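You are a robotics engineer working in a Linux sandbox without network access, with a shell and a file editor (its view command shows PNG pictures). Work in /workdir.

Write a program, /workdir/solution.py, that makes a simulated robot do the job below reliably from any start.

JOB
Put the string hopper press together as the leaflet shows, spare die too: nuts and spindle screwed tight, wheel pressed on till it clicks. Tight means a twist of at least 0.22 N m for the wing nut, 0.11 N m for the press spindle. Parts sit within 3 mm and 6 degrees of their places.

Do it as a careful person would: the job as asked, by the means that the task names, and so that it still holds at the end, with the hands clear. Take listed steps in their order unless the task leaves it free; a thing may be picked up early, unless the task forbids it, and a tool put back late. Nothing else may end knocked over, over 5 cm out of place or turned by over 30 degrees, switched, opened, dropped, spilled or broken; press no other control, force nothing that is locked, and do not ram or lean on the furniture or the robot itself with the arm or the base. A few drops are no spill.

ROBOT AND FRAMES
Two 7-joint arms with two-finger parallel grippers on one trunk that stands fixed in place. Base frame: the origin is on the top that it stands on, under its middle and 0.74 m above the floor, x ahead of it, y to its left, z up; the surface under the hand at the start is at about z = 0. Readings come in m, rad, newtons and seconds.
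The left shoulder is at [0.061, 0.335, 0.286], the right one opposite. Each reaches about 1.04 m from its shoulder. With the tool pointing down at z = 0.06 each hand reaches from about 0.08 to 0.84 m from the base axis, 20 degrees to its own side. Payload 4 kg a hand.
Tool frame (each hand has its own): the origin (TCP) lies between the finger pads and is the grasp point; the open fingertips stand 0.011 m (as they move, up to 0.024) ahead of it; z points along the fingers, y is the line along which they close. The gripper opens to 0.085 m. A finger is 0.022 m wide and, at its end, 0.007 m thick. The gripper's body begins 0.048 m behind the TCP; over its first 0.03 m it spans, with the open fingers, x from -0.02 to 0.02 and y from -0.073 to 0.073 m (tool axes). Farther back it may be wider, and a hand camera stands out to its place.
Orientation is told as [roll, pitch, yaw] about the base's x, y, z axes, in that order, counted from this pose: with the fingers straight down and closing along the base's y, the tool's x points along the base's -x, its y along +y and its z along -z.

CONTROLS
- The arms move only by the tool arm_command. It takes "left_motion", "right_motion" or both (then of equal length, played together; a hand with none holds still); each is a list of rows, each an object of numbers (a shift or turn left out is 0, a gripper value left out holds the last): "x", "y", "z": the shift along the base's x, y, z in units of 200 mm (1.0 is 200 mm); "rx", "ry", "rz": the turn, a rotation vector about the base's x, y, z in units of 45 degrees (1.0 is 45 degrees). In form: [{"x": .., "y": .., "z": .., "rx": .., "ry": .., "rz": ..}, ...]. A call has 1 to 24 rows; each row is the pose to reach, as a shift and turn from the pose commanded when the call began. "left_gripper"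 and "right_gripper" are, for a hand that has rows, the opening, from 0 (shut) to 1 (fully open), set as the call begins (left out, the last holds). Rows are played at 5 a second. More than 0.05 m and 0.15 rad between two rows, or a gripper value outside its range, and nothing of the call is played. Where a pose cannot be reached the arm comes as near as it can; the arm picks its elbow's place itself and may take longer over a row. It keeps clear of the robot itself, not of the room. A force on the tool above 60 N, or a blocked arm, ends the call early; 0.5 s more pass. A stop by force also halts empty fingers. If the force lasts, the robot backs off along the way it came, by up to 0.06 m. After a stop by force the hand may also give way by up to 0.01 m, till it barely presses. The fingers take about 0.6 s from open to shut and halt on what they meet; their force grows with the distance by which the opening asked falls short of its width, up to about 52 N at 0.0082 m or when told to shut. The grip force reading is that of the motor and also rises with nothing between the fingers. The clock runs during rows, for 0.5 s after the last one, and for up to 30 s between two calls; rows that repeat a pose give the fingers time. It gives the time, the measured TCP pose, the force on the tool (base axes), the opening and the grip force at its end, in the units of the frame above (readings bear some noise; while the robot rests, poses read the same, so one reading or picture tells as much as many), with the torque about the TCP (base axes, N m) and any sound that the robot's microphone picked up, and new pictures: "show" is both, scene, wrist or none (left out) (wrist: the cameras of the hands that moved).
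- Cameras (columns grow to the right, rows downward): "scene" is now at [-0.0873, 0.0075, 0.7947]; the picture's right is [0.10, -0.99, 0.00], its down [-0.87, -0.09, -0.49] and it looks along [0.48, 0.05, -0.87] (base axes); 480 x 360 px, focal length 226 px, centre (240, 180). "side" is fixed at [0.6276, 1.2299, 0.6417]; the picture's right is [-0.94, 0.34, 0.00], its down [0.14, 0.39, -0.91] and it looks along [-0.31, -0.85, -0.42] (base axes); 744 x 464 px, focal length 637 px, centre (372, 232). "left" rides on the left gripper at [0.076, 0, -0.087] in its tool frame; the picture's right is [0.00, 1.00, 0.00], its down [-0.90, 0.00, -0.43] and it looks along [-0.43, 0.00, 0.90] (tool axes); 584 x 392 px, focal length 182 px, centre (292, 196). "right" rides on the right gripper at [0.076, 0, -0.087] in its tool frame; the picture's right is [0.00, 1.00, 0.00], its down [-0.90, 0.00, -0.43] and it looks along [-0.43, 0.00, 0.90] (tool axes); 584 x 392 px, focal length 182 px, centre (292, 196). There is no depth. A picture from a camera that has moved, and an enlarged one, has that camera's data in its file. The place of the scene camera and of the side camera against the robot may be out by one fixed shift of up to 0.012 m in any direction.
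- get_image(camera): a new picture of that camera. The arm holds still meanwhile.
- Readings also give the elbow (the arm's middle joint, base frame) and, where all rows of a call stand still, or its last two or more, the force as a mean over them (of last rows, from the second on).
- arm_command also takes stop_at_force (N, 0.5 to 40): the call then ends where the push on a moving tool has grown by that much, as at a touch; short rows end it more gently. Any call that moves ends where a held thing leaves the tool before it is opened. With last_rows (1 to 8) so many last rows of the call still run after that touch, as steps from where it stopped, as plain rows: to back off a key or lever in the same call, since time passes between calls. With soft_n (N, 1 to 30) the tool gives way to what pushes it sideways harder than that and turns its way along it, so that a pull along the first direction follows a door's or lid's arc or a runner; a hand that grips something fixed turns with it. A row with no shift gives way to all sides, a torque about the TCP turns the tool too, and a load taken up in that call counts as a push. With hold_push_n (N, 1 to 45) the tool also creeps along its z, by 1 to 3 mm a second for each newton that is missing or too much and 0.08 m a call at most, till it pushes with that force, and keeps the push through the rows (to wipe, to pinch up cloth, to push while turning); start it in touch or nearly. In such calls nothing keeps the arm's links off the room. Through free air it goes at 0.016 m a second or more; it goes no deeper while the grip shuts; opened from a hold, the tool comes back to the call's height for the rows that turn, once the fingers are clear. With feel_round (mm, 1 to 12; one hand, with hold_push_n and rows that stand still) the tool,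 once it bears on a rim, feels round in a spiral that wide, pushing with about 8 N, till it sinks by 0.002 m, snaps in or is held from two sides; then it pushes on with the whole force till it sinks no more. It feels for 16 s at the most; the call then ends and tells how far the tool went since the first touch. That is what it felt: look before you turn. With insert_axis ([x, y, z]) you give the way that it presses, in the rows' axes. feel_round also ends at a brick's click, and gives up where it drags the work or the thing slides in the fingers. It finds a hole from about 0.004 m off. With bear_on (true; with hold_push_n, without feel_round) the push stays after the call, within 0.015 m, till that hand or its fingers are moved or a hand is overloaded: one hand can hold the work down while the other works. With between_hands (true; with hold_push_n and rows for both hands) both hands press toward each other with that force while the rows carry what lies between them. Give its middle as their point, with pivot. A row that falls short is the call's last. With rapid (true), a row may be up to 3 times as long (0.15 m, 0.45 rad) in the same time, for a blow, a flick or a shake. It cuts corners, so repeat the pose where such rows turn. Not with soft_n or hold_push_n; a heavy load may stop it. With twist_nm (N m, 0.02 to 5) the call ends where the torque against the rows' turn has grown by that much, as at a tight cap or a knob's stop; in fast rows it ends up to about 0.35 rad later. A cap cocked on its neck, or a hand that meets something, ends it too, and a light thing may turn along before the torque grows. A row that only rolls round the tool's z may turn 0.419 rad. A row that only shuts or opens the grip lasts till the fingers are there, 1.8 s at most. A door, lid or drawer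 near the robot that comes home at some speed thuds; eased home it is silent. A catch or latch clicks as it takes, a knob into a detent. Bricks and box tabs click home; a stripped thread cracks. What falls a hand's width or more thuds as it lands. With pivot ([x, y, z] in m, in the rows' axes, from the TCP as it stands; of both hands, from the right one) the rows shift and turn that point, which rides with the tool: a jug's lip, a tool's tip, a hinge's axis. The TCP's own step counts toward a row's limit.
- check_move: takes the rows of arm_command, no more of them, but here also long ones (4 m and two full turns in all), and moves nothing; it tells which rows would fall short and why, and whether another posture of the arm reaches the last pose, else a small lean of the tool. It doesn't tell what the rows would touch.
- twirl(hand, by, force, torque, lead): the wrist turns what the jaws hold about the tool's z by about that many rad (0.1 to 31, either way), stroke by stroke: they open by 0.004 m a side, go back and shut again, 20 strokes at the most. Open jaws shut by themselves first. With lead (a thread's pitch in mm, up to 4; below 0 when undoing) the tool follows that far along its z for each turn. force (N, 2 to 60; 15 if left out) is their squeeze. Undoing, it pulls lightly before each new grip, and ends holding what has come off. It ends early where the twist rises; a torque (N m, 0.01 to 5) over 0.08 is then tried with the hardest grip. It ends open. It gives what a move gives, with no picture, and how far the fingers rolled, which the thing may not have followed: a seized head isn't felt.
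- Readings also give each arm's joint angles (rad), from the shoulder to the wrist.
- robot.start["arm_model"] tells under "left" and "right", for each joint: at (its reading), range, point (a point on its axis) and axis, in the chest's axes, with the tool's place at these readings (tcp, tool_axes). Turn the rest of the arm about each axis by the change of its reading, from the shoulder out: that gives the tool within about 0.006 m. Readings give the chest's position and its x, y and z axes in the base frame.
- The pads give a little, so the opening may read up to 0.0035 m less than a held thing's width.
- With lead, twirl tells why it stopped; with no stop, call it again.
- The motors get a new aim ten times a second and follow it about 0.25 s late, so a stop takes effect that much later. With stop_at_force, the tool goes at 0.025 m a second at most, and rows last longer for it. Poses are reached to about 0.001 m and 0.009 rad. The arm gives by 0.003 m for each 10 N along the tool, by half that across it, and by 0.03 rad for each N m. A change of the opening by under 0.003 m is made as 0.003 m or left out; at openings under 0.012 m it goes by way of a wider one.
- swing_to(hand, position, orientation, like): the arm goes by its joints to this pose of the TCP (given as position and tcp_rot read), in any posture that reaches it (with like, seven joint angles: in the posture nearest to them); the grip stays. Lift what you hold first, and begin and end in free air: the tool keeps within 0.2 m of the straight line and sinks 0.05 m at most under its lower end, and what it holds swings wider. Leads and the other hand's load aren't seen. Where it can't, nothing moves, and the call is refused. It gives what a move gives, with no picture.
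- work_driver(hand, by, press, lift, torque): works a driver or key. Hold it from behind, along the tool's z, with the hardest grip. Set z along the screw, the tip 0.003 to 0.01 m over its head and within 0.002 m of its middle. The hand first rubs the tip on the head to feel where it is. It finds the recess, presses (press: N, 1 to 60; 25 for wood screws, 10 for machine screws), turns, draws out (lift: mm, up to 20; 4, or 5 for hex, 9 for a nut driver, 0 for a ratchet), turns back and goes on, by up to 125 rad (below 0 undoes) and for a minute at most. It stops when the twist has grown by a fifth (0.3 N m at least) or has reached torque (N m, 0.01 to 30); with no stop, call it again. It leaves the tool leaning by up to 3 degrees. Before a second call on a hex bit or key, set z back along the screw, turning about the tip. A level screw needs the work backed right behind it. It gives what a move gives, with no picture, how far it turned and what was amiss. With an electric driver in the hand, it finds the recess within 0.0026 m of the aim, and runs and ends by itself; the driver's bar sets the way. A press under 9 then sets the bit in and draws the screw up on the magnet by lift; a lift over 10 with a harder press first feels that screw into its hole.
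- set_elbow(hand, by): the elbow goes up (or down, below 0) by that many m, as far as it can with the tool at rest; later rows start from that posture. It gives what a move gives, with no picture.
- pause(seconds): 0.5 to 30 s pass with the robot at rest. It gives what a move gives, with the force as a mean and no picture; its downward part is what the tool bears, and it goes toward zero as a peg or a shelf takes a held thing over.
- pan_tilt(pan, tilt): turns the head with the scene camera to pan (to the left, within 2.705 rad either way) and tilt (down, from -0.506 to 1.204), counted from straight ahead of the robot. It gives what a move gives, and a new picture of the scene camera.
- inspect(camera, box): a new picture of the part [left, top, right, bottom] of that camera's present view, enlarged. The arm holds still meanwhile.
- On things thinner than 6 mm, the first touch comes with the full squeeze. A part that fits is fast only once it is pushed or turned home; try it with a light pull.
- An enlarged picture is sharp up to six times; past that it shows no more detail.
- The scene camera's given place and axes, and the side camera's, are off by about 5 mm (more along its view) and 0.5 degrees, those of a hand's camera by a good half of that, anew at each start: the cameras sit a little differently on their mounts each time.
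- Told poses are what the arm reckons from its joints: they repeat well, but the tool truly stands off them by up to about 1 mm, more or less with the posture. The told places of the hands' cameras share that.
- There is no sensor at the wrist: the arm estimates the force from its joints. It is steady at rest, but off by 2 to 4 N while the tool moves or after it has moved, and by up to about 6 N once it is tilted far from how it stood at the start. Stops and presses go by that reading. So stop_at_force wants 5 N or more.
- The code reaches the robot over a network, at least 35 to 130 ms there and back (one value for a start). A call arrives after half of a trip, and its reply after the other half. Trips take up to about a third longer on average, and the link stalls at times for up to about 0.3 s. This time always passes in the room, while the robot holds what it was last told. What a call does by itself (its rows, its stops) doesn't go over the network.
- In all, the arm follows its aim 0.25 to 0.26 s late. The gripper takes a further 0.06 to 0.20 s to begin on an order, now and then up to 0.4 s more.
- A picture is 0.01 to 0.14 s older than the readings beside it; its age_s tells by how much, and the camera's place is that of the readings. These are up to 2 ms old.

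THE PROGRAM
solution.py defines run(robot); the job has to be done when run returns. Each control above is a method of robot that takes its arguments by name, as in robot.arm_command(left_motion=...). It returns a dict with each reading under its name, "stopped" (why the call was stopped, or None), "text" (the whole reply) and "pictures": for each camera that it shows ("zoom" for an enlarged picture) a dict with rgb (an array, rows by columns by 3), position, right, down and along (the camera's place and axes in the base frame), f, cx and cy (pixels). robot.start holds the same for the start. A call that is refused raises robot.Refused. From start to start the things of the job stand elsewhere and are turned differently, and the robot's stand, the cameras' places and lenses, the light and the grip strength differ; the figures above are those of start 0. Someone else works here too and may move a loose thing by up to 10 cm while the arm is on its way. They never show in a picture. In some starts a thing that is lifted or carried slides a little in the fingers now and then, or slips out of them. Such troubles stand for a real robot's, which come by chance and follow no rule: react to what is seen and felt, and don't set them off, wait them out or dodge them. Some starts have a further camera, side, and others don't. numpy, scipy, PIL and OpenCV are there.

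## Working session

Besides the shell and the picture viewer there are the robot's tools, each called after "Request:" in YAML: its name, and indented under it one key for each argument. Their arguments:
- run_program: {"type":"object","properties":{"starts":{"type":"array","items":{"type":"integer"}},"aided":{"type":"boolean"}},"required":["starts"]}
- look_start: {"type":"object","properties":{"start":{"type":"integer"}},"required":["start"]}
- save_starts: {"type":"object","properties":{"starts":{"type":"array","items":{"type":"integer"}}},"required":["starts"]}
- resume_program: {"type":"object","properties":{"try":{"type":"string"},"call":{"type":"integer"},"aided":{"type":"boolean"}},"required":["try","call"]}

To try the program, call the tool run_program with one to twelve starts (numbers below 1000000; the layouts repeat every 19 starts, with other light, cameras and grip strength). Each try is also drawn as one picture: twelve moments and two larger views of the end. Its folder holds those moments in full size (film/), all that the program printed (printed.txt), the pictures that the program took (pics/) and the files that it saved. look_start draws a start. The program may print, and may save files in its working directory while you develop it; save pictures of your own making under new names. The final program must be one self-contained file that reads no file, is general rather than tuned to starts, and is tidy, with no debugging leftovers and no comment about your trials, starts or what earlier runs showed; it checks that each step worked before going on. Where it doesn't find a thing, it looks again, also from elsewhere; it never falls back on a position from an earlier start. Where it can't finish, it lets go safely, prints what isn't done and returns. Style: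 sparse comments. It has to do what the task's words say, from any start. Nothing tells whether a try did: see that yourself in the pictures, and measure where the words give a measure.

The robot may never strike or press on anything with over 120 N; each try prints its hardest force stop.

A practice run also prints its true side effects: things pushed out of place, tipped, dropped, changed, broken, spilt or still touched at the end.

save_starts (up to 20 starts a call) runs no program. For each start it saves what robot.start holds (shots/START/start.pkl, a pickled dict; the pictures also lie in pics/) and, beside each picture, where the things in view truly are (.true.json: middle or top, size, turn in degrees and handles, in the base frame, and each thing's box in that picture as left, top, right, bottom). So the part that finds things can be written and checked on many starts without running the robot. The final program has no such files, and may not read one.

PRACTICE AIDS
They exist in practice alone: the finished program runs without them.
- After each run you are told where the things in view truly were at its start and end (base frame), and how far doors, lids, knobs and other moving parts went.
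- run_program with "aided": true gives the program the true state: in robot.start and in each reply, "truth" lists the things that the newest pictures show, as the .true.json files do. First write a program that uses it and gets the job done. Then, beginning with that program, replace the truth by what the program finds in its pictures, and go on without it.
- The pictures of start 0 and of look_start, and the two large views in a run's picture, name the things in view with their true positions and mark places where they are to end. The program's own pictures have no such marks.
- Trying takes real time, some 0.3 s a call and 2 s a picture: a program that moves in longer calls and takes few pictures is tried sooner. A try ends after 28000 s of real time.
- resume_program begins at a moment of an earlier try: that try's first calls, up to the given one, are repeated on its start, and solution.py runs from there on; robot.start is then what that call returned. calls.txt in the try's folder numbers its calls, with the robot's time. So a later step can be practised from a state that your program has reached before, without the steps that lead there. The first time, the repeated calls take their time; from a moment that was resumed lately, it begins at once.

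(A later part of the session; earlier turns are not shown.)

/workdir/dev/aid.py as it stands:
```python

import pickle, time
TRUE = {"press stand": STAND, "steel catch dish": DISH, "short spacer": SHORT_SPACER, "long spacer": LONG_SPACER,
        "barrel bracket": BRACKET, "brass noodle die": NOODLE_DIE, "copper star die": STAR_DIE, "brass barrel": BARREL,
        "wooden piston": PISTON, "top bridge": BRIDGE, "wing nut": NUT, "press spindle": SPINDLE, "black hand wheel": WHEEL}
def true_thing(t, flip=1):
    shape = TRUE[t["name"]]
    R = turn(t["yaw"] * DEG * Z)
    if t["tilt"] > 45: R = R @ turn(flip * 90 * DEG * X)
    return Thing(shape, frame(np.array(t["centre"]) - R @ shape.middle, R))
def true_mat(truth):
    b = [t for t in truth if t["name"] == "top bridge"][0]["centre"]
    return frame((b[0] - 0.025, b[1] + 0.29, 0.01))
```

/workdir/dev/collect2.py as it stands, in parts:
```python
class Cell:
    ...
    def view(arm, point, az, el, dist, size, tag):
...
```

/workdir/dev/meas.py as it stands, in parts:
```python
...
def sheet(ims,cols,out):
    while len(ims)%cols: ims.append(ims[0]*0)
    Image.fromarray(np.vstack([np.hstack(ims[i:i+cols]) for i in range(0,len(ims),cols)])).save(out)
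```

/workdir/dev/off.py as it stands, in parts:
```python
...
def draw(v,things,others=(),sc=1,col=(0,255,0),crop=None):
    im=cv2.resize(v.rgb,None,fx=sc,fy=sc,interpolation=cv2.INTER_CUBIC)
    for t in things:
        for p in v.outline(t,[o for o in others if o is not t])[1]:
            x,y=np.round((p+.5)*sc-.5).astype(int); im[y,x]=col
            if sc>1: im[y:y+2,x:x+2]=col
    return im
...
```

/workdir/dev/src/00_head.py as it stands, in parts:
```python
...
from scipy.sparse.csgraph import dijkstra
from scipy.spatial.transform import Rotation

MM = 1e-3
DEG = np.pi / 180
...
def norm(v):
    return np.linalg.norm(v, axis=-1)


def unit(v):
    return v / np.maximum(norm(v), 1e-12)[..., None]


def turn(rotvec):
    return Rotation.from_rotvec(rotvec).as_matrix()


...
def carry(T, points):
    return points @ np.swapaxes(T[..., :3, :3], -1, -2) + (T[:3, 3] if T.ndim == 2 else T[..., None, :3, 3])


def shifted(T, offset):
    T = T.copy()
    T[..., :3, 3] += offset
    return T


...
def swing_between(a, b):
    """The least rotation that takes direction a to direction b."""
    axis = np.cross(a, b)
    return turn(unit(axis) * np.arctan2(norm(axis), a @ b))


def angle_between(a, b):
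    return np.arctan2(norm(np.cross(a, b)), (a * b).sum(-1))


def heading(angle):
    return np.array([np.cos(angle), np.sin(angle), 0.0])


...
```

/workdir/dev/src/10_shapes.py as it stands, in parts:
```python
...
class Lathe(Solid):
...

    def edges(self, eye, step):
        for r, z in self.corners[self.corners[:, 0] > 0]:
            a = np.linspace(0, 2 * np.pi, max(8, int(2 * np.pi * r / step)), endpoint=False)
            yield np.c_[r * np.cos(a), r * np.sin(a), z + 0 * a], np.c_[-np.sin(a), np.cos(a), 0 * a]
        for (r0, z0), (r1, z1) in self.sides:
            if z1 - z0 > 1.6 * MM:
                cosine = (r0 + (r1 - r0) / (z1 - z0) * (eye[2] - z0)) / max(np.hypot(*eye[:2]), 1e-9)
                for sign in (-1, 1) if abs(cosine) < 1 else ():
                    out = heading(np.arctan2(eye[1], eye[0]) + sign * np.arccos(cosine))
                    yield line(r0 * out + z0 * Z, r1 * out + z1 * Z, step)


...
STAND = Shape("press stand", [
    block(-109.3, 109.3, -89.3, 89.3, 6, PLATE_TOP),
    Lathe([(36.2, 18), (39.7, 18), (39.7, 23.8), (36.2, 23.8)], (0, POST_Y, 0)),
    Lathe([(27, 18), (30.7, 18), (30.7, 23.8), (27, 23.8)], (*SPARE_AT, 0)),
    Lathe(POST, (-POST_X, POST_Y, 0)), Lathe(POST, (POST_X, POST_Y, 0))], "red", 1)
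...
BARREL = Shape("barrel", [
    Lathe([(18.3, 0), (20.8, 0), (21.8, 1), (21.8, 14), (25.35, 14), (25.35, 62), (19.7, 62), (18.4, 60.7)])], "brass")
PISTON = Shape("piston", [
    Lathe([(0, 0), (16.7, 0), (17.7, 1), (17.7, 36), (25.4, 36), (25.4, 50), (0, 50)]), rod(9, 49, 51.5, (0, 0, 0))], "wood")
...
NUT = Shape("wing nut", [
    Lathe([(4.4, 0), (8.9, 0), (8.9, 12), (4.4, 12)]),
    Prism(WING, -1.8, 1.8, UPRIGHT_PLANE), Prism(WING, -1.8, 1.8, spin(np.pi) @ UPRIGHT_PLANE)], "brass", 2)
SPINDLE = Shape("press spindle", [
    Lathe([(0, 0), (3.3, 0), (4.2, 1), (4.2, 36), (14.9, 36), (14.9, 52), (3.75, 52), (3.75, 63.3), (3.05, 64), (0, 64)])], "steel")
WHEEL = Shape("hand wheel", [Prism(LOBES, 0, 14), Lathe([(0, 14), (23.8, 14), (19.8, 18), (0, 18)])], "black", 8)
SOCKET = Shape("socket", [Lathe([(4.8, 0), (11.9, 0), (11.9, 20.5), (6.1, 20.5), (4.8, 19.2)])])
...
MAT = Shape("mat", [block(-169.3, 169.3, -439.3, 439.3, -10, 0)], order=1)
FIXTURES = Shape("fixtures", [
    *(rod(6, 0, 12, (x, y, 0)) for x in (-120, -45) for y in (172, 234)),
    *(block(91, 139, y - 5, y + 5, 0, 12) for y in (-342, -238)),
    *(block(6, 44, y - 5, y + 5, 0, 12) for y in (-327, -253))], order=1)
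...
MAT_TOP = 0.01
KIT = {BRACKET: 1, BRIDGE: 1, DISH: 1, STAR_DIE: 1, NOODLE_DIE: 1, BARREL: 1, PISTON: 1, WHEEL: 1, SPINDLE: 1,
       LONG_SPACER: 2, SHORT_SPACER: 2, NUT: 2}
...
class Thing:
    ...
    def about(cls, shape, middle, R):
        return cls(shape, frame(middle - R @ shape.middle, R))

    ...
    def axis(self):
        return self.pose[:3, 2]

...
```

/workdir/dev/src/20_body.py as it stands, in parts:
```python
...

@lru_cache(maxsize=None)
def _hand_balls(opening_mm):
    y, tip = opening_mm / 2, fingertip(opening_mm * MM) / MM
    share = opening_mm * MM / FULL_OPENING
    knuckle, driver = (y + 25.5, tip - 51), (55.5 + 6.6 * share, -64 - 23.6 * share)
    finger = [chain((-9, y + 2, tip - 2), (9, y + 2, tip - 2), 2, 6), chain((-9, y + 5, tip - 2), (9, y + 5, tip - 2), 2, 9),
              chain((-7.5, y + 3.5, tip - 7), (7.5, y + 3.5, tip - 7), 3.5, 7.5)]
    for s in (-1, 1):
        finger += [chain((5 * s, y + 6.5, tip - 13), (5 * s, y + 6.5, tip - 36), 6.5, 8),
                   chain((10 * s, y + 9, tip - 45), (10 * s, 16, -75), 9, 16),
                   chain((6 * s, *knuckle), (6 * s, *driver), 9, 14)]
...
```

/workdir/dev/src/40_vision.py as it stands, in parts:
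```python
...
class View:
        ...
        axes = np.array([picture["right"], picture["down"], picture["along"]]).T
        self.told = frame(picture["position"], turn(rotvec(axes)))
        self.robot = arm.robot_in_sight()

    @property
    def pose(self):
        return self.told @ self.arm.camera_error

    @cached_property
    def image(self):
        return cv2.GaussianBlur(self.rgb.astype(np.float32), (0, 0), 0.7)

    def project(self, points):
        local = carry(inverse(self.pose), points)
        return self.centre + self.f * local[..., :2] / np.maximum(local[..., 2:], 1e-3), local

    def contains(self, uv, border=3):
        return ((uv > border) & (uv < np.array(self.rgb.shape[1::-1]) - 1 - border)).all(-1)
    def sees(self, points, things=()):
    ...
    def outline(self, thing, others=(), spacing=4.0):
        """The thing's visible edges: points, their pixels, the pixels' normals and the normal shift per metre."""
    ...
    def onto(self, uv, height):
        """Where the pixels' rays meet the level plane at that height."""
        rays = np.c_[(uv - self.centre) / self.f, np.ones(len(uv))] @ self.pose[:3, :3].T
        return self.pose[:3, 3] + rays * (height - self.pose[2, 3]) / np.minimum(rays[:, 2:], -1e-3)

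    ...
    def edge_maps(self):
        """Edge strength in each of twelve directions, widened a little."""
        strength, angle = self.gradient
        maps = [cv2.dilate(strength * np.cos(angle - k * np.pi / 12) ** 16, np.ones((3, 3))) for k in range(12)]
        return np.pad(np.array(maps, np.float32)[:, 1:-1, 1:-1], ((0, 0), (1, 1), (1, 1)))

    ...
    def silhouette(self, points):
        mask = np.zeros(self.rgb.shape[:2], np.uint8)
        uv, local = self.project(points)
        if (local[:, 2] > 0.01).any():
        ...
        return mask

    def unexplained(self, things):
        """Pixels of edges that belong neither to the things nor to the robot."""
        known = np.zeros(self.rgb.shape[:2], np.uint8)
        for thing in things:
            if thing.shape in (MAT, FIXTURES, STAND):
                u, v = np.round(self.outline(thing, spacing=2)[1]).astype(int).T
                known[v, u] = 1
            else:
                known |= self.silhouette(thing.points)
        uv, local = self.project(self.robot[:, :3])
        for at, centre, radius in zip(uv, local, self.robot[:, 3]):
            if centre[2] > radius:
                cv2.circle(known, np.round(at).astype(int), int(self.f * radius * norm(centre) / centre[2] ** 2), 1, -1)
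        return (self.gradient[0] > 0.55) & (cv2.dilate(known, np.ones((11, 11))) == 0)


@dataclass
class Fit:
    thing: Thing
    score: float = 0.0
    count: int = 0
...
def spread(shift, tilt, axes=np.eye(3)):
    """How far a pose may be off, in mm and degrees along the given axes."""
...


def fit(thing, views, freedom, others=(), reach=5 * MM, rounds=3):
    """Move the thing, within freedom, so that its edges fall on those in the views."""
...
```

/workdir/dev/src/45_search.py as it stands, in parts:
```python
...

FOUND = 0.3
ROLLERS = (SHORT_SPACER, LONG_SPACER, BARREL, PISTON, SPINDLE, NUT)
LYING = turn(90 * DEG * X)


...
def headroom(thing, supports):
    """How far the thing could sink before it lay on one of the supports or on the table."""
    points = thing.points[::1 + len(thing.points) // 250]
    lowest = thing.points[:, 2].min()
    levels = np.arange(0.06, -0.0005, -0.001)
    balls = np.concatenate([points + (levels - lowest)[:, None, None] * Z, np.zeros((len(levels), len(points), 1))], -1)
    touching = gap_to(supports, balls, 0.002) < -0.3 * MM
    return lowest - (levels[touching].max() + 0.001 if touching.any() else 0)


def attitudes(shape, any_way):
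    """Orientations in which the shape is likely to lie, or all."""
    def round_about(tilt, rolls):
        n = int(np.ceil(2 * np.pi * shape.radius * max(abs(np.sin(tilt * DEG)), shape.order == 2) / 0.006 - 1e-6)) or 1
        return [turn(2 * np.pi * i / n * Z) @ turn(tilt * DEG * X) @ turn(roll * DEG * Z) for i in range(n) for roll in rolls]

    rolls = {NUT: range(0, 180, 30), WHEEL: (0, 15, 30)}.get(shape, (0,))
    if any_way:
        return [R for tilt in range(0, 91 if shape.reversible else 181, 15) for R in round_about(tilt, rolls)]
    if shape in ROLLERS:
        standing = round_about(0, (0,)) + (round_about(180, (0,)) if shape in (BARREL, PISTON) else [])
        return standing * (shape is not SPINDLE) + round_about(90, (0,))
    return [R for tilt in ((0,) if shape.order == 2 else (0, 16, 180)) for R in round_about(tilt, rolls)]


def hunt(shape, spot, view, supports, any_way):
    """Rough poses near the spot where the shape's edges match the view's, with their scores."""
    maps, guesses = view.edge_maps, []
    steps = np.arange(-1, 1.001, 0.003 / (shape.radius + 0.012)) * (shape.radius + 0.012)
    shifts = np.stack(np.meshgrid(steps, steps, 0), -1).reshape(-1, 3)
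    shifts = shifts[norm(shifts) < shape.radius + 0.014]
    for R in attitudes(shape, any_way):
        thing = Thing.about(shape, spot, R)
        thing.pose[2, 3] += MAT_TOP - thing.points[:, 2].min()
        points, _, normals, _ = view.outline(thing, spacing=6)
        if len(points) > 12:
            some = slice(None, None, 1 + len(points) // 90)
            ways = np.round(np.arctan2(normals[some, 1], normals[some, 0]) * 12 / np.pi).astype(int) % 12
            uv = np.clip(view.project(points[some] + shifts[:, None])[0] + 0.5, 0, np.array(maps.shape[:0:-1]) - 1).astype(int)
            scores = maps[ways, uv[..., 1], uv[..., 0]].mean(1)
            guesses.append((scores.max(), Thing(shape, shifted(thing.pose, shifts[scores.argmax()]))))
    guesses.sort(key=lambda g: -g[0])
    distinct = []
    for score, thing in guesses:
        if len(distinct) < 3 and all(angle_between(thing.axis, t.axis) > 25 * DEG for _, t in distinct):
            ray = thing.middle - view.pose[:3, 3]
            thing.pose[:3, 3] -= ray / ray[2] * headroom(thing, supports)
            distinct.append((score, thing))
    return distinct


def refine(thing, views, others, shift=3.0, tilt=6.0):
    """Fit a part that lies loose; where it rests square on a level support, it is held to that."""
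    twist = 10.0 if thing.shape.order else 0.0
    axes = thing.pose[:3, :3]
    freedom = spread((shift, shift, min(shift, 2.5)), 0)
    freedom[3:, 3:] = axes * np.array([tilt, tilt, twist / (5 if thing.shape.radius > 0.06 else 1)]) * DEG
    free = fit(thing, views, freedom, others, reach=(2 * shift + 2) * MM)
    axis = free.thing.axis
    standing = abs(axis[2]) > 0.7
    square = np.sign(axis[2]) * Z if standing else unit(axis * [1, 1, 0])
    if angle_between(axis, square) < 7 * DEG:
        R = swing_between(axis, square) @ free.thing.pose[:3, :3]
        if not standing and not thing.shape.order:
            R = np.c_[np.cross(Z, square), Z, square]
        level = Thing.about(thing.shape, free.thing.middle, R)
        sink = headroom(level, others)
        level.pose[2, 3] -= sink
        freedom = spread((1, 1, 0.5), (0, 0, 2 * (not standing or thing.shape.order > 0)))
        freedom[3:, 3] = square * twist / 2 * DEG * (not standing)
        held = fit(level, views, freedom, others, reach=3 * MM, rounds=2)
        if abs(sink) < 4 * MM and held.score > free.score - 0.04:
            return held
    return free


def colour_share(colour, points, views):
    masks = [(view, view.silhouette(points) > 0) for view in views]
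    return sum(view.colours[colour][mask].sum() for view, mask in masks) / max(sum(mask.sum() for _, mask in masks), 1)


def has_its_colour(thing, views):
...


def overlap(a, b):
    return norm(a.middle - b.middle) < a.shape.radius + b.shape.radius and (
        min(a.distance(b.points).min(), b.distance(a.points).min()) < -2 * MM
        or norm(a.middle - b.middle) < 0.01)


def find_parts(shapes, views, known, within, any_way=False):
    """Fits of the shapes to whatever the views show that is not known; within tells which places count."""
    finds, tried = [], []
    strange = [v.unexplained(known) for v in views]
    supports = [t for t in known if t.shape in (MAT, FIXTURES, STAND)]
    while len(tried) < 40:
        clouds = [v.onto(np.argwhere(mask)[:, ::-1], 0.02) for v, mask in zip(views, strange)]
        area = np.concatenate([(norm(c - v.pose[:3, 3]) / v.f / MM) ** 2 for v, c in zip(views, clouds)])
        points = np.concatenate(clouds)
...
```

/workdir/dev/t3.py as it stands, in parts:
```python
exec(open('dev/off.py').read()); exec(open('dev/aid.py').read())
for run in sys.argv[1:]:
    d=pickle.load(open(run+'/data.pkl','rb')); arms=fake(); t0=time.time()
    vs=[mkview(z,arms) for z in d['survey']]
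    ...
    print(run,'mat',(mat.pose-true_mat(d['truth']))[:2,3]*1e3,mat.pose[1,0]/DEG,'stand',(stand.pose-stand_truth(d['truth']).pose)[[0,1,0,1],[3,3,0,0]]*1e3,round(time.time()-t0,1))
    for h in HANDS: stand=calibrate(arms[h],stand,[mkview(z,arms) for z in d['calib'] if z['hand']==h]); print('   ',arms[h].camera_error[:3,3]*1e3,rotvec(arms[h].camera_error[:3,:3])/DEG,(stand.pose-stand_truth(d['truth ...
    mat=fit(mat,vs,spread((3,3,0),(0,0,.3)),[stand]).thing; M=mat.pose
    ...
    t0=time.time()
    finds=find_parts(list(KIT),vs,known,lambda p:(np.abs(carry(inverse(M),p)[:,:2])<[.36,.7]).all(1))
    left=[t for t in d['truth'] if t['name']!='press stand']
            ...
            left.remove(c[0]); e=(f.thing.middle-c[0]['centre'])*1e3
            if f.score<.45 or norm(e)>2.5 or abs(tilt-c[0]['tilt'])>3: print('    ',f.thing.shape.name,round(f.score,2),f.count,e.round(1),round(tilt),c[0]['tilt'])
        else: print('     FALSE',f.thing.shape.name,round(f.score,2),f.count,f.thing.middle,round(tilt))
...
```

```bash
cd /workdir; python3 - <<'E'
s=open('dev/src/10_shapes.py').read()
s=s.replace('''    def edges(self, eye, step):
        for r, z in self.corners[self.corners[:, 0] > 0]:
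            a = np.linspace(0, 2 * np.pi, max(8, int(2 * np.pi * r / step)), endpoint=False)
            yield np.c_[r * np.cos(a), r * np.sin(a), z + 0 * a], np.c_[-np.sin(a), np.cos(a), 0 * a]
        for (r0, z0), (r1, z1) in self.sides:
''','''    def creases(self, step):
        for r, z in self.corners[self.corners[:, 0] > 0]:
            a = np.linspace(0, 2 * np.pi, max(8, int(2 * np.pi * r / step)), endpoint=False)
            yield np.c_[r * np.cos(a), r * np.sin(a), z + 0 * a], np.c_[-np.sin(a), np.cos(a), 0 * a]

    def contours(self, eye, step):
        for (r0, z0), (r1, z1) in self.sides:
''')
s=s.replace('''    def edges(self, eye, step):
        z0, z1 = self.box[:, 2]
''','''    def contours(self, eye, step):
        return ()

    def creases(self, step):
        z0, z1 = self.box[:, 2]
''')
s=s.replace('''    def edges(self, eye, step):
        points, tangents = [], []
        for solid in self.solids:
            p, t = map(np.concatenate, zip(*solid.edges(carry(solid.unpose, eye), step)))
            points.append(carry(solid.pose, p))
            tangents.append(t @ solid.pose[:3, :3].T)
        return np.concatenate(points), np.concatenate(tangents)
''','''    @lru_cache(maxsize=None)
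    def creases(self, step):
        runs = [(carry(s.pose, p), t @ s.pose[:3, :3].T) for s in self.solids for p, t in s.creases(step)]
        return tuple(map(np.concatenate, zip(*runs)))

    def edges(self, eye, step):
        """Points and directions, about step apart, of the creases and of the contours as seen from eye."""
        runs = [(carry(s.pose, p), t @ s.pose[:3, :3].T) for s in self.solids for p, t in s.contours(carry(s.unpose, eye), step)]
        return tuple(map(np.concatenate, zip(self.creases(1.15 ** round(np.log(step) / np.log(1.15))), *runs)))
''')
open('dev/src/10_shapes.py','w').write(s)
s=open('dev/src/00_head.py').read()
s=s.replace("    return np.linalg.norm(v, axis=-1)","    return np.sqrt(np.einsum(\"...i,...i\", v, v))")
open('dev/src/00_head.py','w').write(s)
s=open('dev/src/45_search.py').read()
a=s.index('def attitudes'); b=s.index('def refine')
s=s[:a]+'''def attitudes(shape, any_way):
    """Orientations in which the shape is likely to lie, or all."""
    def round_about(tilt, rolls):
        arc = np.pi if (shape.order == 2 and tilt == 0) or (shape.reversible and tilt == 90) else 2 * np.pi
        n = max(1, int(arc * shape.radius * max(abs(np.sin(tilt * DEG)), shape.order == 2) / 0.006))
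        return [turn(arc * i / n * Z) @ turn(tilt * DEG * X) @ turn(roll * DEG * Z) for i in range(n) for roll in rolls]

    rolls = {NUT: range(0, 180, 30), WHEEL: (0, 22)}.get(shape, (0,))
    if any_way:
        return [R for tilt in range(0, 91 if shape.reversible else 181, 15) for R in round_about(tilt, rolls)]
    if shape in ROLLERS:
        tilts = {BARREL: (0, 90, 180), PISTON: (0, 90, 180), SPINDLE: (90,)}.get(shape, (0, 90))
        return [R for tilt in tilts for R in round_about(tilt, (0,))]
    return [R for tilt in ((0,) if shape.order == 2 else (0, 18, 180)) for R in round_about(tilt, rolls)]


def hunt(shape, spot, view, maps, supports, any_way):
    """Rough poses near the spot where the shape's edges match the view's edge maps, with their scores."""
    reach, guesses = 0.8 * shape.radius + 0.012, []
    steps = np.arange(-reach, reach, 0.003)
    shifts = np.stack(np.meshgrid(steps, steps), -1).reshape(-1, 2).astype(np.float32)
    shifts = shifts[norm(shifts) < reach]
    _, rows, columns = maps.shape
    for R in attitudes(shape, any_way):
        thing = Thing.about(shape, spot, R)
        thing.pose[2, 3] += MAT_TOP - thing.points[:, 2].min()
        points, uv, normals, _ = view.outline(thing, spacing=6)
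        if len(points) > 12:
            points, uv, normals = (a[::1 + len(points) // 80] for a in (points, uv, normals))
            ways = np.round(np.arctan2(normals[:, 1], normals[:, 0]) * 12 / np.pi).astype(np.int32) % 12
            slopes = (view.project(points + 0.01 * np.eye(3)[:2, None])[0] - uv).astype(np.float32) * 100
            u, v = (np.clip(shifts @ slopes[..., i] + (uv[:, i] + 0.5).astype(np.float32), 0, size - 1).astype(np.int32)
                    for i, size in enumerate((columns, rows)))
            scores = maps.take((ways * rows + v) * columns + u).mean(1)
            guesses.append((scores.max(), Thing(shape, shifted(thing.pose, np.r_[shifts[scores.argmax()], 0]))))
    distinct = []
    for score, thing in sorted(guesses, key=lambda g: -g[0]):
        if len(distinct) < 4 and all(angle_between(thing.axis, t.axis) > 16 * DEG for _, t in distinct):
            ray = thing.middle - view.pose[:3, 3]
            thing.pose[:3, 3] -= ray / ray[2] * headroom(thing, supports)
            distinct.append((score, thing))
    return distinct


'''+s[b:]
a=s.index('def find_parts')
s=s[:a]+'''def find_parts(wanted, views, known, within, any_way=False):
    """Fits, best first, of the wanted shapes to what the views show beside the known things."""
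    wanted, finds, tried = list(wanted), [], []
    strange = {v: v.unexplained(known) for v in views}
    supports = [t for t in known if t.shape in (MAT, FIXTURES, STAND)]
    while wanted and len(tried) < 40:
        clouds = {v: v.onto(np.argwhere(strange[v])[::3, ::-1], 0.02) for v in views}
        area = np.concatenate([3 * (norm(c - v.pose[:3, 3]) / v.f / MM) ** 2 for v, c in clouds.items()])
        points = np.concatenate(list(clouds.values()))
        keep = within(points) & np.all([norm(points - spot) > 0.022 for spot in tried], 0)
        points, area = points[keep], area[keep]
        near = cdist(points[::1 + len(points) // 400], points) < 0.025
        if not len(points) or (near @ area).max() < 150:
            break
        spot = points[near[(near @ area).argmax()]].mean(0)
        tried.append(spot)
        close = sorted((v for v in views if v.sees(spot[None])[0]), key=lambda v: norm(v.project(spot)[0] / v.rgb.shape[1::-1] - 0.5))
        if not close:
            continue
        patch = spot + 0.02 * np.array([heading(a) for a in range(6)])
        maps = close[0].edge_maps * np.where(ndimage.maximum_filter(strange[close[0]], 7), 1, 0.5).astype(np.float32)
        shapes = [s for s in dict.fromkeys(wanted) if s.colour not in HUES or colour_share(s.colour, patch, close) > 0.04]
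        guesses = sorted((g for s in shapes for g in hunt(s, spot, close[0], maps, supports, any_way)), key=lambda g: -g[0])
        guesses = [t for score, t in guesses if score > 0.35 and has_its_colour(t, close)]
        others = known + [f.thing for f in finds]
        fits = [refine(t, close, others) for t in guesses[:10]]
        fits = [f for f in fits if f.score > FOUND and abs(headroom(f.thing, supports)) < 0.008 + 0.05 * any_way
                and has_its_colour(f.thing, close) and novelty(f.thing, close, strange, others) > 0.3
                and not any(overlap(f.thing, t) for t in others if t.shape in KIT or t.shape is SOCKET)]
        if fits:
            best = max(fits, key=lambda f: (f.score - 0.25) * np.sqrt(f.count))
            finds.append(best)
            strange = {v: strange[v] & v.unexplained([best.thing]) for v in views}
            if best.score > SURE:
                wanted.remove(best.thing.shape)
    return sorted(finds, key=lambda f: -f.score)
'''
s=s.replace("FOUND = 0.3\n","FOUND, SURE = 0.3, 0.5\n").replace("LYING = turn(90 * DEG * X)\n","")
s=s.replace('''def overlap(''','''def novelty(thing, views, strange, others):
    """The share of the thing's outline that lies on edges nothing else accounts for."""
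    hits = [strange[v][tuple(np.round(v.outline(thing, others)[1][:, ::-1]).astype(int).T)] for v in views]
    return np.concatenate(hits).mean()


def overlap(''')
s=s.replace("    points = thing.points[::1 + len(thing.points) // 250]\n    lowest = thing.points[:, 2].min()\n","    points = thing.points\n    lowest = points[:, 2].min()\n    points = points[points[:, 2] < lowest + 0.03]\n    points = points[::1 + len(points) // 200]\n")
open('dev/src/45_search.py','w').write(s)
s=open('dev/src/00_head.py').read()
s=s.replace("from scipy.spatial.transform","from scipy.spatial.distance import cdist\nfrom scipy.spatial.transform")
open('dev/src/00_head.py','w').write(s)
s=open('dev/t3.py').read()
s=s.replace("find_parts(list(KIT),","find_parts([s for s,n in KIT.items() for _ in range(n)],")
s=s.replace("            if f.score<.45","            m=np.concatenate([cv2.cvtColor(v.image/255,cv2.COLOR_RGB2HSV)[v.silhouette(f.thing.points)>0] for v in vs]); STAT.setdefault(f.thing.shape.name,[]).append((f.score,*[colour_share(c,f.thing.points,vs) for c in ('red','copper','wood','brass')],*np.median(m,0)))\n            if f.score<.42")
s=s.replace("for run in sys","STAT={}\nfor run in sys")+"for k,v in STAT.items(): print(k,np.min(v,0).round(2),np.max(v,0).round(2))\n"
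s=s.replace("; print('   ',arms[h]","; 0 and print('   ',arms[h]")
open('dev/t3.py','w').write(s)
E
python3 dev/t3.py runs/008* runs/009*
```

```text
runs/008_start2 mat [-1.139  1.894] 0.033716274305365564 stand [-3.358  2.957 -1.038  0.001] 0.7
   missed [] 10.8
runs/008_start6 mat [3.199 3.137] -0.36543131265114154 stand [ 2.531  2.318 -6.211  0.019] 0.6
     press spindle 0.31 164 [ 1.6 -0.9 -0.4] 90 90
   missed [('black hand wheel', [0.234, -0.275, 0.019])] 8.4
runs/009_start0 mat [1.041 0.412] -0.093817894552335 stand [-3.485  0.664  3.3    0.005] 0.7
     FALSE short spacer 0.77 4 [0.131 0.67  0.011] 90
     star die 0.68 291 [-0.6 -0.3  0.1] 12 0
     short spacer 0.4 110 [ 1.  -0.5  0.7] 90 90
     press spindle 0.35 170 [ 0.6 -0.3 -0. ] 90 90
   missed [('long spacer', [0.18, 0.269, 0.05])] 8.9
runs/009_start17 mat [0.896 5.813] -0.205174185250564 stand [-0.575 -2.466  0.017 -5.911] 0.6
     short spacer 0.72 50 [-1.8 -0.6 -0.4] 4 0
     hand wheel 0.61 225 [-0.4 -1.  -3.6] 180 0
     long spacer 0.57 162 [-1.1 -2.2  0.3] 0 0
     short spacer 0.57 127 [-1.1 -2.3  0.1] 0 0
     wing nut 0.52 128 [-1.2 -2.2 -0.1] 90 90
   missed [] 9.0
runs/009_start22 mat [ 1.162 -0.317] 0.08831947936976792 stand [-0.543  1.893  6.29   1.431] 0.7
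     hand wheel 0.8 176 [-0.4  0.  -3. ] 179 0
     wing nut 0.51 116 [-0.9  0.7 -0.3] 90 85
   missed [] 10.4
runs/009_start26 mat [-1.087  1.6  ] 0.030290561629913042 stand [-0.851  0.48  -1.524  4.392] 0.7
     hand wheel 0.69 187 [-0.  -1.5 -4.4] 179 0
     press spindle 0.41 153 [ 0.1 -2.  -0. ] 90 90
   missed [('short spacer', [0.197, 0.116, 0.03])] 8.6
runs/009_start33 mat [-0.567  2.456] 0.11539812408014802 stand [-0.12   3.04   0.037  0.   ] 0.7
     hand wheel 0.71 174 [-0.3 -1.5 -3.8] 177 0
   missed [] 8.8
runs/009_start34 mat [-0.731  1.134] 0.1763834454223554 stand [-2.129 -0.386  1.226  0.001] 0.7
     hand wheel 0.74 149 [-0.3  0.7 -4.1] 176 0
   missed [] 9.2
piston [ 0.7   0.    0.09  0.75  0.   27.56  0.42  0.44] [ 0.75  0.    0.74  0.82  0.45 31.57  0.51  0.62]
hand wheel [ 0.61  0.    0.    0.    0.   24.5   0.04  0.1 ] [  0.8    0.     0.     0.     0.   274.61   0.14   0.26]
star die [ 0.62  0.    0.76  0.04  0.   18.04  0.62  0.32] [ 0.71  0.01  0.9   0.51  0.   20.24  0.7   0.73]
barrel [ 0.62  0.    0.    0.28  0.35 39.04  0.37  0.19] [  0.67   0.     0.02   0.93   0.88 121.98   0.7    0.45]
catch dish [ 0.64  0.    0.    0.    0.   30.84  0.03  0.36] [  0.8    0.     0.     0.     0.   281.57   0.1    0.68]
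wing nut [ 0.51  0.    0.    0.21  0.61 38.63  0.54  0.27] [ 0.65  0.    0.01  0.76  0.77 45.82  0.63  0.51]
short spacer [ 0.4   0.    0.    0.    0.   25.88  0.04  0.25] [  0.72   0.     0.     0.     0.   222.35   0.44   0.51]
noodle die [ 0.59  0.    0.    0.83  0.86 37.18  0.65  0.28] [ 0.68  0.    0.    0.98  0.95 40.5   0.75  0.47]
long spacer [ 0.45  0.    0.    0.    0.   32.69  0.05  0.24] [  0.7    0.     0.     0.     0.   241.21   0.53   0.47]
top bridge [0.5  0.64 0.   0.   0.   3.7  0.57 0.28] [  0.65   0.68   0.     0.     0.   214.69   0.64   0.4 ]
barrel bracket [  0.46   0.45   0.     0.     0.   210.25   0.51   0.25] [  0.6    0.49   0.     0.     0.   215.02   0.57   0.32]
press spindle [  0.31   0.     0.     0.     0.   178.93   0.04   0.24] [  0.51   0.     0.     0.     0.   246.47   0.25   0.37]
```

```bash
cd /workdir; python3 - <<'E'
s=open('dev/src/45_search.py').read()
s=s.replace("FOUND, SURE = 0.3, 0.5","FOUND, SURE = 0.24, 0.5")
s=s.replace("(0, 18, 180))","(0, 18))").replace("{BARREL: (0, 90, 180), PISTON: (0, 90, 180), SPINDLE: (90,)}","{BARREL: (0, 90, 180), SPINDLE: (90,)}")
s=s.replace("if angle_between(axis, square) < 7 * DEG:","if angle_between(axis, square) < 25 * DEG:").replace("abs(sink) < 4 * MM and held.score > free.score - 0.04","abs(sink) < 8 * MM and held.score > free.score - 0.05")
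s=s.replace("        tried.append(spot)\n","        tried.append(spot)\n")
s=s.replace("            finds.append(best)\n","            finds.append(best)\n            tried.pop()\n")
s=s.replace("if f.score > FOUND and abs(","if f.score > FOUND and f.count > 30 and abs(")
open('dev/src/45_search.py','w').write(s)
E
python3 dev/t3.py runs/008* runs/009* | head -40
```

```text
runs/008_start2 mat [-1.139  1.894] 0.033716274305365564 stand [-3.358  2.957 -1.038  0.001] 0.8
   missed [] 12.4
runs/008_start6 mat [3.199 3.137] -0.36543131265114154 stand [ 2.531  2.318 -6.211  0.019] 0.7
     star die 0.6 159 [ 1.  -0.6  4.2] 19 19
     press spindle 0.31 164 [ 1.5 -0.9 -0.4] 90 90
   missed [('black hand wheel', [0.234, -0.275, 0.019])] 9.0
runs/009_start0 mat [1.041 0.412] -0.093817894552335 stand [-3.485  0.664  3.3    0.005] 0.7
     short spacer 0.39 110 [ 0.9 -0.4  0.8] 90 90
     press spindle 0.35 170 [ 0.6 -0.3 -0. ] 90 90
   missed [('long spacer', [0.18, 0.269, 0.05])] 8.9
runs/009_start17 mat [0.896 5.813] -0.205174185250564 stand [-0.575 -2.466  0.017 -5.911] 0.6
     short spacer 0.72 50 [-1.8 -0.6 -0.4] 4 0
     long spacer 0.57 162 [-1.1 -2.2  0.3] 0 0
     short spacer 0.57 127 [-1.1 -2.3  0.1] 0 0
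     wing nut 0.52 128 [-1.2 -2.2 -0.1] 90 90
   missed [] 9.1
runs/009_start22 mat [ 1.162 -0.317] 0.08831947936976792 stand [-0.543  1.893  6.29   1.431] 0.6
     wing nut 0.51 116 [-0.9  0.7 -0.3] 90 85
     FALSE short spacer 0.5 86 [ 0.162 -0.231  0.012] 104
     FALSE long spacer 0.25 83 [0.295 0.21  0.049] 4
   missed [('short spacer', [0.291, 0.198, 0.03]), ('press spindle', [0.168, -0.225, 0.015])] 11.4
runs/009_start26 mat [-1.087  1.6  ] 0.030290561629913042 stand [-0.851  0.48  -1.524  4.392] 0.6
     press spindle 0.41 153 [ 0.1 -2.  -0. ] 90 90
   missed [] 8.5
runs/009_start33 mat [-0.567  2.456] 0.11539812408014802 stand [-0.12   3.04   0.037  0.   ] 0.6
   missed [] 9.5
runs/009_start34 mat [-0.731  1.134] 0.1763834454223554 stand [-2.129 -0.386  1.226  0.001] 0.6
   missed [] 10.5
piston [ 0.7   0.    0.09  0.75  0.   27.56  0.42  0.44] [ 0.75  0.    0.74  0.82  0.45 31.57  0.51  0.62]
hand wheel [ 0.5   0.    0.    0.    0.   24.5   0.04  0.1 ] [  0.77   0.     0.     0.     0.   273.89   0.14   0.26]
star die [ 0.6   0.    0.76  0.04  0.   18.04  0.62  0.32] [ 0.71  0.01  0.9   0.51  0.   20.25  0.7   0.73]
barrel [ 0.63  0.    0.    0.28  0.35 39.04  0.37  0.19] [  0.67   0.     0.02   0.93   0.88 122.23   0.7    0.45]
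catch dish [ 0.64  0.    0.    0.    0.   30.84  0.03  0.36] [  0.8    0.     0.     0.     0.   281.57   0.1    0.68]
wing nut [ 0.51  0.    0.    0.21  0.61 38.63  0.54  0.27] [ 0.65  0.    0.01  0.76  0.77 45.83  0.63  0.51]
short spacer [ 0.39  0.    0.    0.    0.   26.03  0.04  0.25] [  0.72   0.     0.     0.     0.   222.52   0.46   0.51]
noodle die [ 0.59  0.    0.    0.83  0.86 37.19  0.65  0.28] [ 0.68  0.    0.    0.98  0.95 40.5   0.75  0.47]
long spacer [ 0.45  0.    0.    0.    0.   32.69  0.05  0.25] [  0.7    0.     0.     0.     0.   241.21   0.53   0.47]
top bridge [0.5  0.64 0.   0.   0.   3.7  0.57 0.28] [  0.65   0.68   0.     0.     0.   214.69   0.64   0.4 ]
barrel bracket [  0.46   0.45   0.     0.     0.   210.25   0.51   0.25] [  0.6    0.49   0.     0.     0.   215.02   0.57   0.32]
press spindle [  0.31   0.     0.     0.     0.   179.36   0.04   0.24] [  0.49   0.     0.     0.     0.   217.09   0.25   0.33]
```

```bash
cd /workdir; cat > /tmp/dbg.py <<'E'
import sys
src=open('dev/t3.py').read()
pre='''
_s=open('/workdir/dev/src/45_search.py').read()
_s=_s.replace("        fits = [f for f in fits if f.score > FOUND","        if norm(spot[:2]-AT)<.05: print('spot',spot,len(close),[(f.thing.shape.name,round(f.score,2),f.count,round(headroom(f.thing,supports)*1e3),round(novelty(f.thing,close,strange,others),2),round(angle_between(f.thing.axis,Z)/DEG)) for f in fits]); sheet([draw(close[0],[f.thing],sc=3)[tuple(slice(max(0,int(3*c-150)),max(0,int(3*c-150))+300) for c in np.minimum(close[0].project(spot)[0],(534,342))[::-1])] for f in fits] or [close[0].rgb],5,'pics/d%s.png'%TAG)\\n        fits = [f for f in fits if f.score > FOUND")
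exec(_s)
'''
AT=eval(sys.argv.pop()); TAG=sys.argv.pop()
a,b=src.split('\n',1); exec(a); exec(pre); exec(b[:b.index('for k,v in STAT')])
E
python3 /tmp/dbg.py runs/008_start6 1 "(0.234,-0.275)"; python3 /tmp/dbg.py runs/009_start0 2 "(0.18,0.269)"; python3 /tmp/dbg.py runs/009_start22 3 "(0.168,-0.225)"
```

```text
runs/008_start6 mat [3.199 3.137] -0.36543131265114154 stand [ 2.531  2.318 -6.211  0.019] 0.8
spot [ 0.234 -0.253  0.02 ] 3 []
     star die 0.6 159 [ 1.  -0.6  4.2] 19 19
     press spindle 0.31 164 [ 1.5 -0.9 -0.4] 90 90
   missed [('black hand wheel', [0.234, -0.275, 0.019])] 9.6
runs/009_start0 mat [1.041 0.412] -0.093817894552335 stand [-3.485  0.664  3.3    0.005] 0.8
spot [0.166 0.286 0.02 ] 2 [('short spacer', np.float64(0.32), 125, 0, np.float64(0.09), 0), ('long spacer', np.float64(0.65), 151, 0, np.float64(0.28), 0)]
spot [0.18  0.261 0.02 ] 2 [('short spacer', np.float64(0.32), 125, 0, np.float64(0.09), 0), ('long spacer', np.float64(0.65), 151, 0, np.float64(0.28), 0)]
     short spacer 0.39 110 [ 0.9 -0.4  0.8] 90 90
     press spindle 0.35 170 [ 0.6 -0.3 -0. ] 90 90
   missed [('long spacer', [0.18, 0.269, 0.05])] 9.8
runs/009_start22 mat [ 1.162 -0.317] 0.08831947936976792 stand [-0.543  1.893  6.29   1.431] 0.8
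spot [ 0.168 -0.228  0.02 ] 2 [('short spacer', np.float64(0.29), 126, 0, np.float64(0.71), 0), ('press spindle', np.float64(0.4), 162, 0, np.float64(0.65), 90), ('short spacer', np.float64(0.29), 97, 0, np.float64(0.41), 90), ('press spindle', np.float64(0.31), 168, 0, np.float64(0.42), 90), ('long spacer', np.float64(0.23), 155, 0, np.float64(0.55), 0), ('short spacer', np.float64(0.44), 99, -3, np.float64(0.64), 101), ('press spindle', np.float64(0.3), 152, 0, np.float64(0.5), 90), ('short spacer', np.float64(0.5), 86, -4, np.float64(0.87), 104), ('long spacer', np.float64(0.34), 126, -12, np.float64(0.52), 105), ('press spindle', np.float64(0.35), 125, -6, np.float64(0.66), 75)]
spot [ 0.191 -0.218  0.02 ] 2 [('press spindle', np.float64(0.41), 161, 2, np.float64(0.24), 88), ('press spindle', np.float64(0.32), 168, 6, np.float64(0.16), 90)]
spot [ 0.174 -0.258  0.02 ] 3 [('press spindle', np.float64(0.41), 161, 2, np.float64(0.24), 87), ('long spacer', np.float64(0.27), 134, -1, np.float64(0.15), 6), ('press spindle', np.float64(0.27), 177, 7, np.float64(0.15), 90)]
     wing nut 0.51 116 [-0.9  0.7 -0.3] 90 85
     FALSE short spacer 0.5 86 [ 0.162 -0.231  0.012] 104
     FALSE long spacer 0.25 83 [0.295 0.21  0.049] 4
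   missed [('short spacer', [0.291, 0.198, 0.03]), ('press spindle', [0.168, -0.225, 0.015])] 12.4
```

```bash
cd /workdir; python3 - <<'E'
s=open('dev/src/40_vision.py').read()
a=s.index("        uv, local = self.project(self.robot[:, :3])"); b=s.index("\n\n@dataclass\nclass Fit")
s=s[:a]+'''        strange = (self.gradient[0] > 0.55) & (cv2.dilate(known, self.brush(10 * MM)) == 0)
        strange[strange] = self.sees(self.onto(np.argwhere(strange)[:, ::-1], 0.02))
        return strange
'''+s[b:]
s=s.replace('''    @cached_property
    def gradient(self):''','''    def brush(self, width):
        """A square of pixels that is about so wide on the table."""
        distance = norm(self.onto(np.array([self.rgb.shape[1::-1]]) / 2, 0.02)[0] - self.pose[:3, 3])
        return np.ones((2 * int(np.clip(width * self.f / distance / 2, 1, 15)) + 1,) * 2, np.uint8)

    @cached_property
    def gradient(self):''')
s=s.replace("np.ones((3, 3))) for k in range(12)]","self.brush(3 * MM)) for k in range(12)]")
s=s.replace("np.cos(angle - k * np.pi / 12) ** 16","np.square(np.square(np.square(np.square(np.cos(angle - k * np.pi / 12)))))") if False else s
s=s.replace("self.outline(thing, spacing=2)","self.outline(thing, spacing=3)")
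open('dev/src/40_vision.py','w').write(s)
s=open('dev/src/45_search.py').read()
s=s.replace("np.where(ndimage.maximum_filter(strange[close[0]], 7), 1, 0.5).astype(np.float32)","(0.5 + 0.5 * cv2.dilate(np.float32(strange[close[0]]), close[0].brush(7 * MM)))")
s=s.replace("best = max(fits, key=lambda f: (f.score - 0.25) * np.sqrt(f.count))","best = max(fits, key=lambda f: (f.score - 0.12) * sum((strange[v] * v.silhouette(f.thing.points)).sum() for v in close))")
a=s.index("    axis = free.thing.axis\n"); b=s.index("def colour_share")
s=s[:a]+'''    axis = free.thing.axis
    standing = abs(axis[2]) > 0.7
    if not standing and not thing.shape.order:
        side = unit(np.cross(Z, axis))
        free.thing = Thing.about(thing.shape, free.thing.middle, np.c_[side, np.cross(axis, side), axis])
    square = np.sign(axis[2]) * Z if standing else unit(axis * [1, 1, 0])
    if angle_between(axis, square) < 25 * DEG:
        level = Thing.about(thing.shape, free.thing.middle, swing_between(axis, square) @ free.thing.pose[:3, :3])
        sink = headroom(level, others)
        level.pose[2, 3] -= sink
        freedom = spread((1, 1, 0.5), (0, 0, 2 * (not standing or thing.shape.order > 0)))
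        freedom[3:, 3] = square * twist / 2 * DEG * (not standing)
        held = fit(level, views, freedom, others, reach=3 * MM, rounds=2)
        if abs(sink) < 8 * MM and held.score > free.score - 0.05:
            return held
    return free


'''+s[b:]
s=s.replace("sink = headroom(level, others)","sink = headroom(level, others)")
s=s.replace('''    """How far the thing could sink before it lay on one of the supports or on the table."""
''','''    """How far the thing could sink before it lay on one of the supports or on the table."""
    supports = [t for t in supports if t.shape in (MAT, FIXTURES, STAND)]
''').replace("    supports = [t for t in known if t.shape in (MAT, FIXTURES, STAND)]\n    while","    while").replace("maps, supports, any_way)), key","maps, known, any_way)), key").replace("headroom(f.thing, supports)) < 0.008","headroom(f.thing, known)) < 0.008")
open('dev/src/45_search.py','w').write(s)
E
python3 dev/t3.py runs/008* runs/009* | head -30 | cut -c1-150
```

```text
runs/008_start2 mat [-1.139  1.894] 0.033716274305365564 stand [-3.358  2.957 -1.038  0.001] 0.8
     FALSE long spacer 0.31 43 [0.065 0.325 0.011] 99
     FALSE long spacer 0.28 56 [0.042 0.002 0.011] 90
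   missed [] 19.4
runs/008_start6 mat [3.199 3.137] -0.36543131265114154 stand [ 2.531  2.318 -6.211  0.019] 0.9
     FALSE short spacer 0.37 53 [0.083 0.347 0.011] 98
     press spindle 0.31 164 [ 1.5 -0.9 -0.4] 90 90
     FALSE short spacer 0.26 54 [0.077 0.307 0.011] 101
   missed [] 14.5
runs/009_start0 mat [1.041 0.412] -0.093817894552335 stand [-3.485  0.664  3.3    0.005] 0.7
     FALSE short spacer 0.45 50 [0.078 0.35  0.01 ] 100
     short spacer 0.39 110 [ 0.9 -0.4  0.8] 90 90
     press spindle 0.35 170 [ 0.6 -0.3 -0. ] 90 90
     FALSE short spacer 0.29 56 [0.098 0.333 0.011] 90
     FALSE short spacer 0.26 40 [ 0.085 -0.3    0.011] 90
   missed [] 17.1
runs/009_start17 mat [0.896 5.813] -0.205174185250564 stand [-0.575 -2.466  0.017 -5.911] 0.7
     short spacer 0.72 50 [-1.8 -0.6 -0.4] 4 0
     long spacer 0.57 162 [-1.1 -2.2  0.3] 0 0
     short spacer 0.57 127 [-1.1 -2.3  0.1] 0 0
     FALSE short spacer 0.29 51 [0.095 0.337 0.011] 90
   missed [] 14.8
runs/009_start22 mat [ 1.162 -0.317] 0.08831947936976792 stand [-0.543  1.893  6.29   1.431] 0.7
     wing nut 0.51 116 [-0.8  0.9  0.1] 90 85
     FALSE short spacer 0.45 99 [ 0.163 -0.22   0.011] 101
     FALSE long spacer 0.38 51 [0.04  0.005 0.01 ] 97
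     FALSE long spacer 0.36 42 [0.067 0.327 0.012] 100
     FALSE long spacer 0.28 80 [ 0.097 -0.329  0.011] 90
   missed [('press spindle', [0.168, -0.225, 0.015])] 17.8
runs/009_start26 mat [-1.087  1.6  ] 0.030290561629913042 stand [-0.851  0.48  -1.524  4.392] 0.7
```

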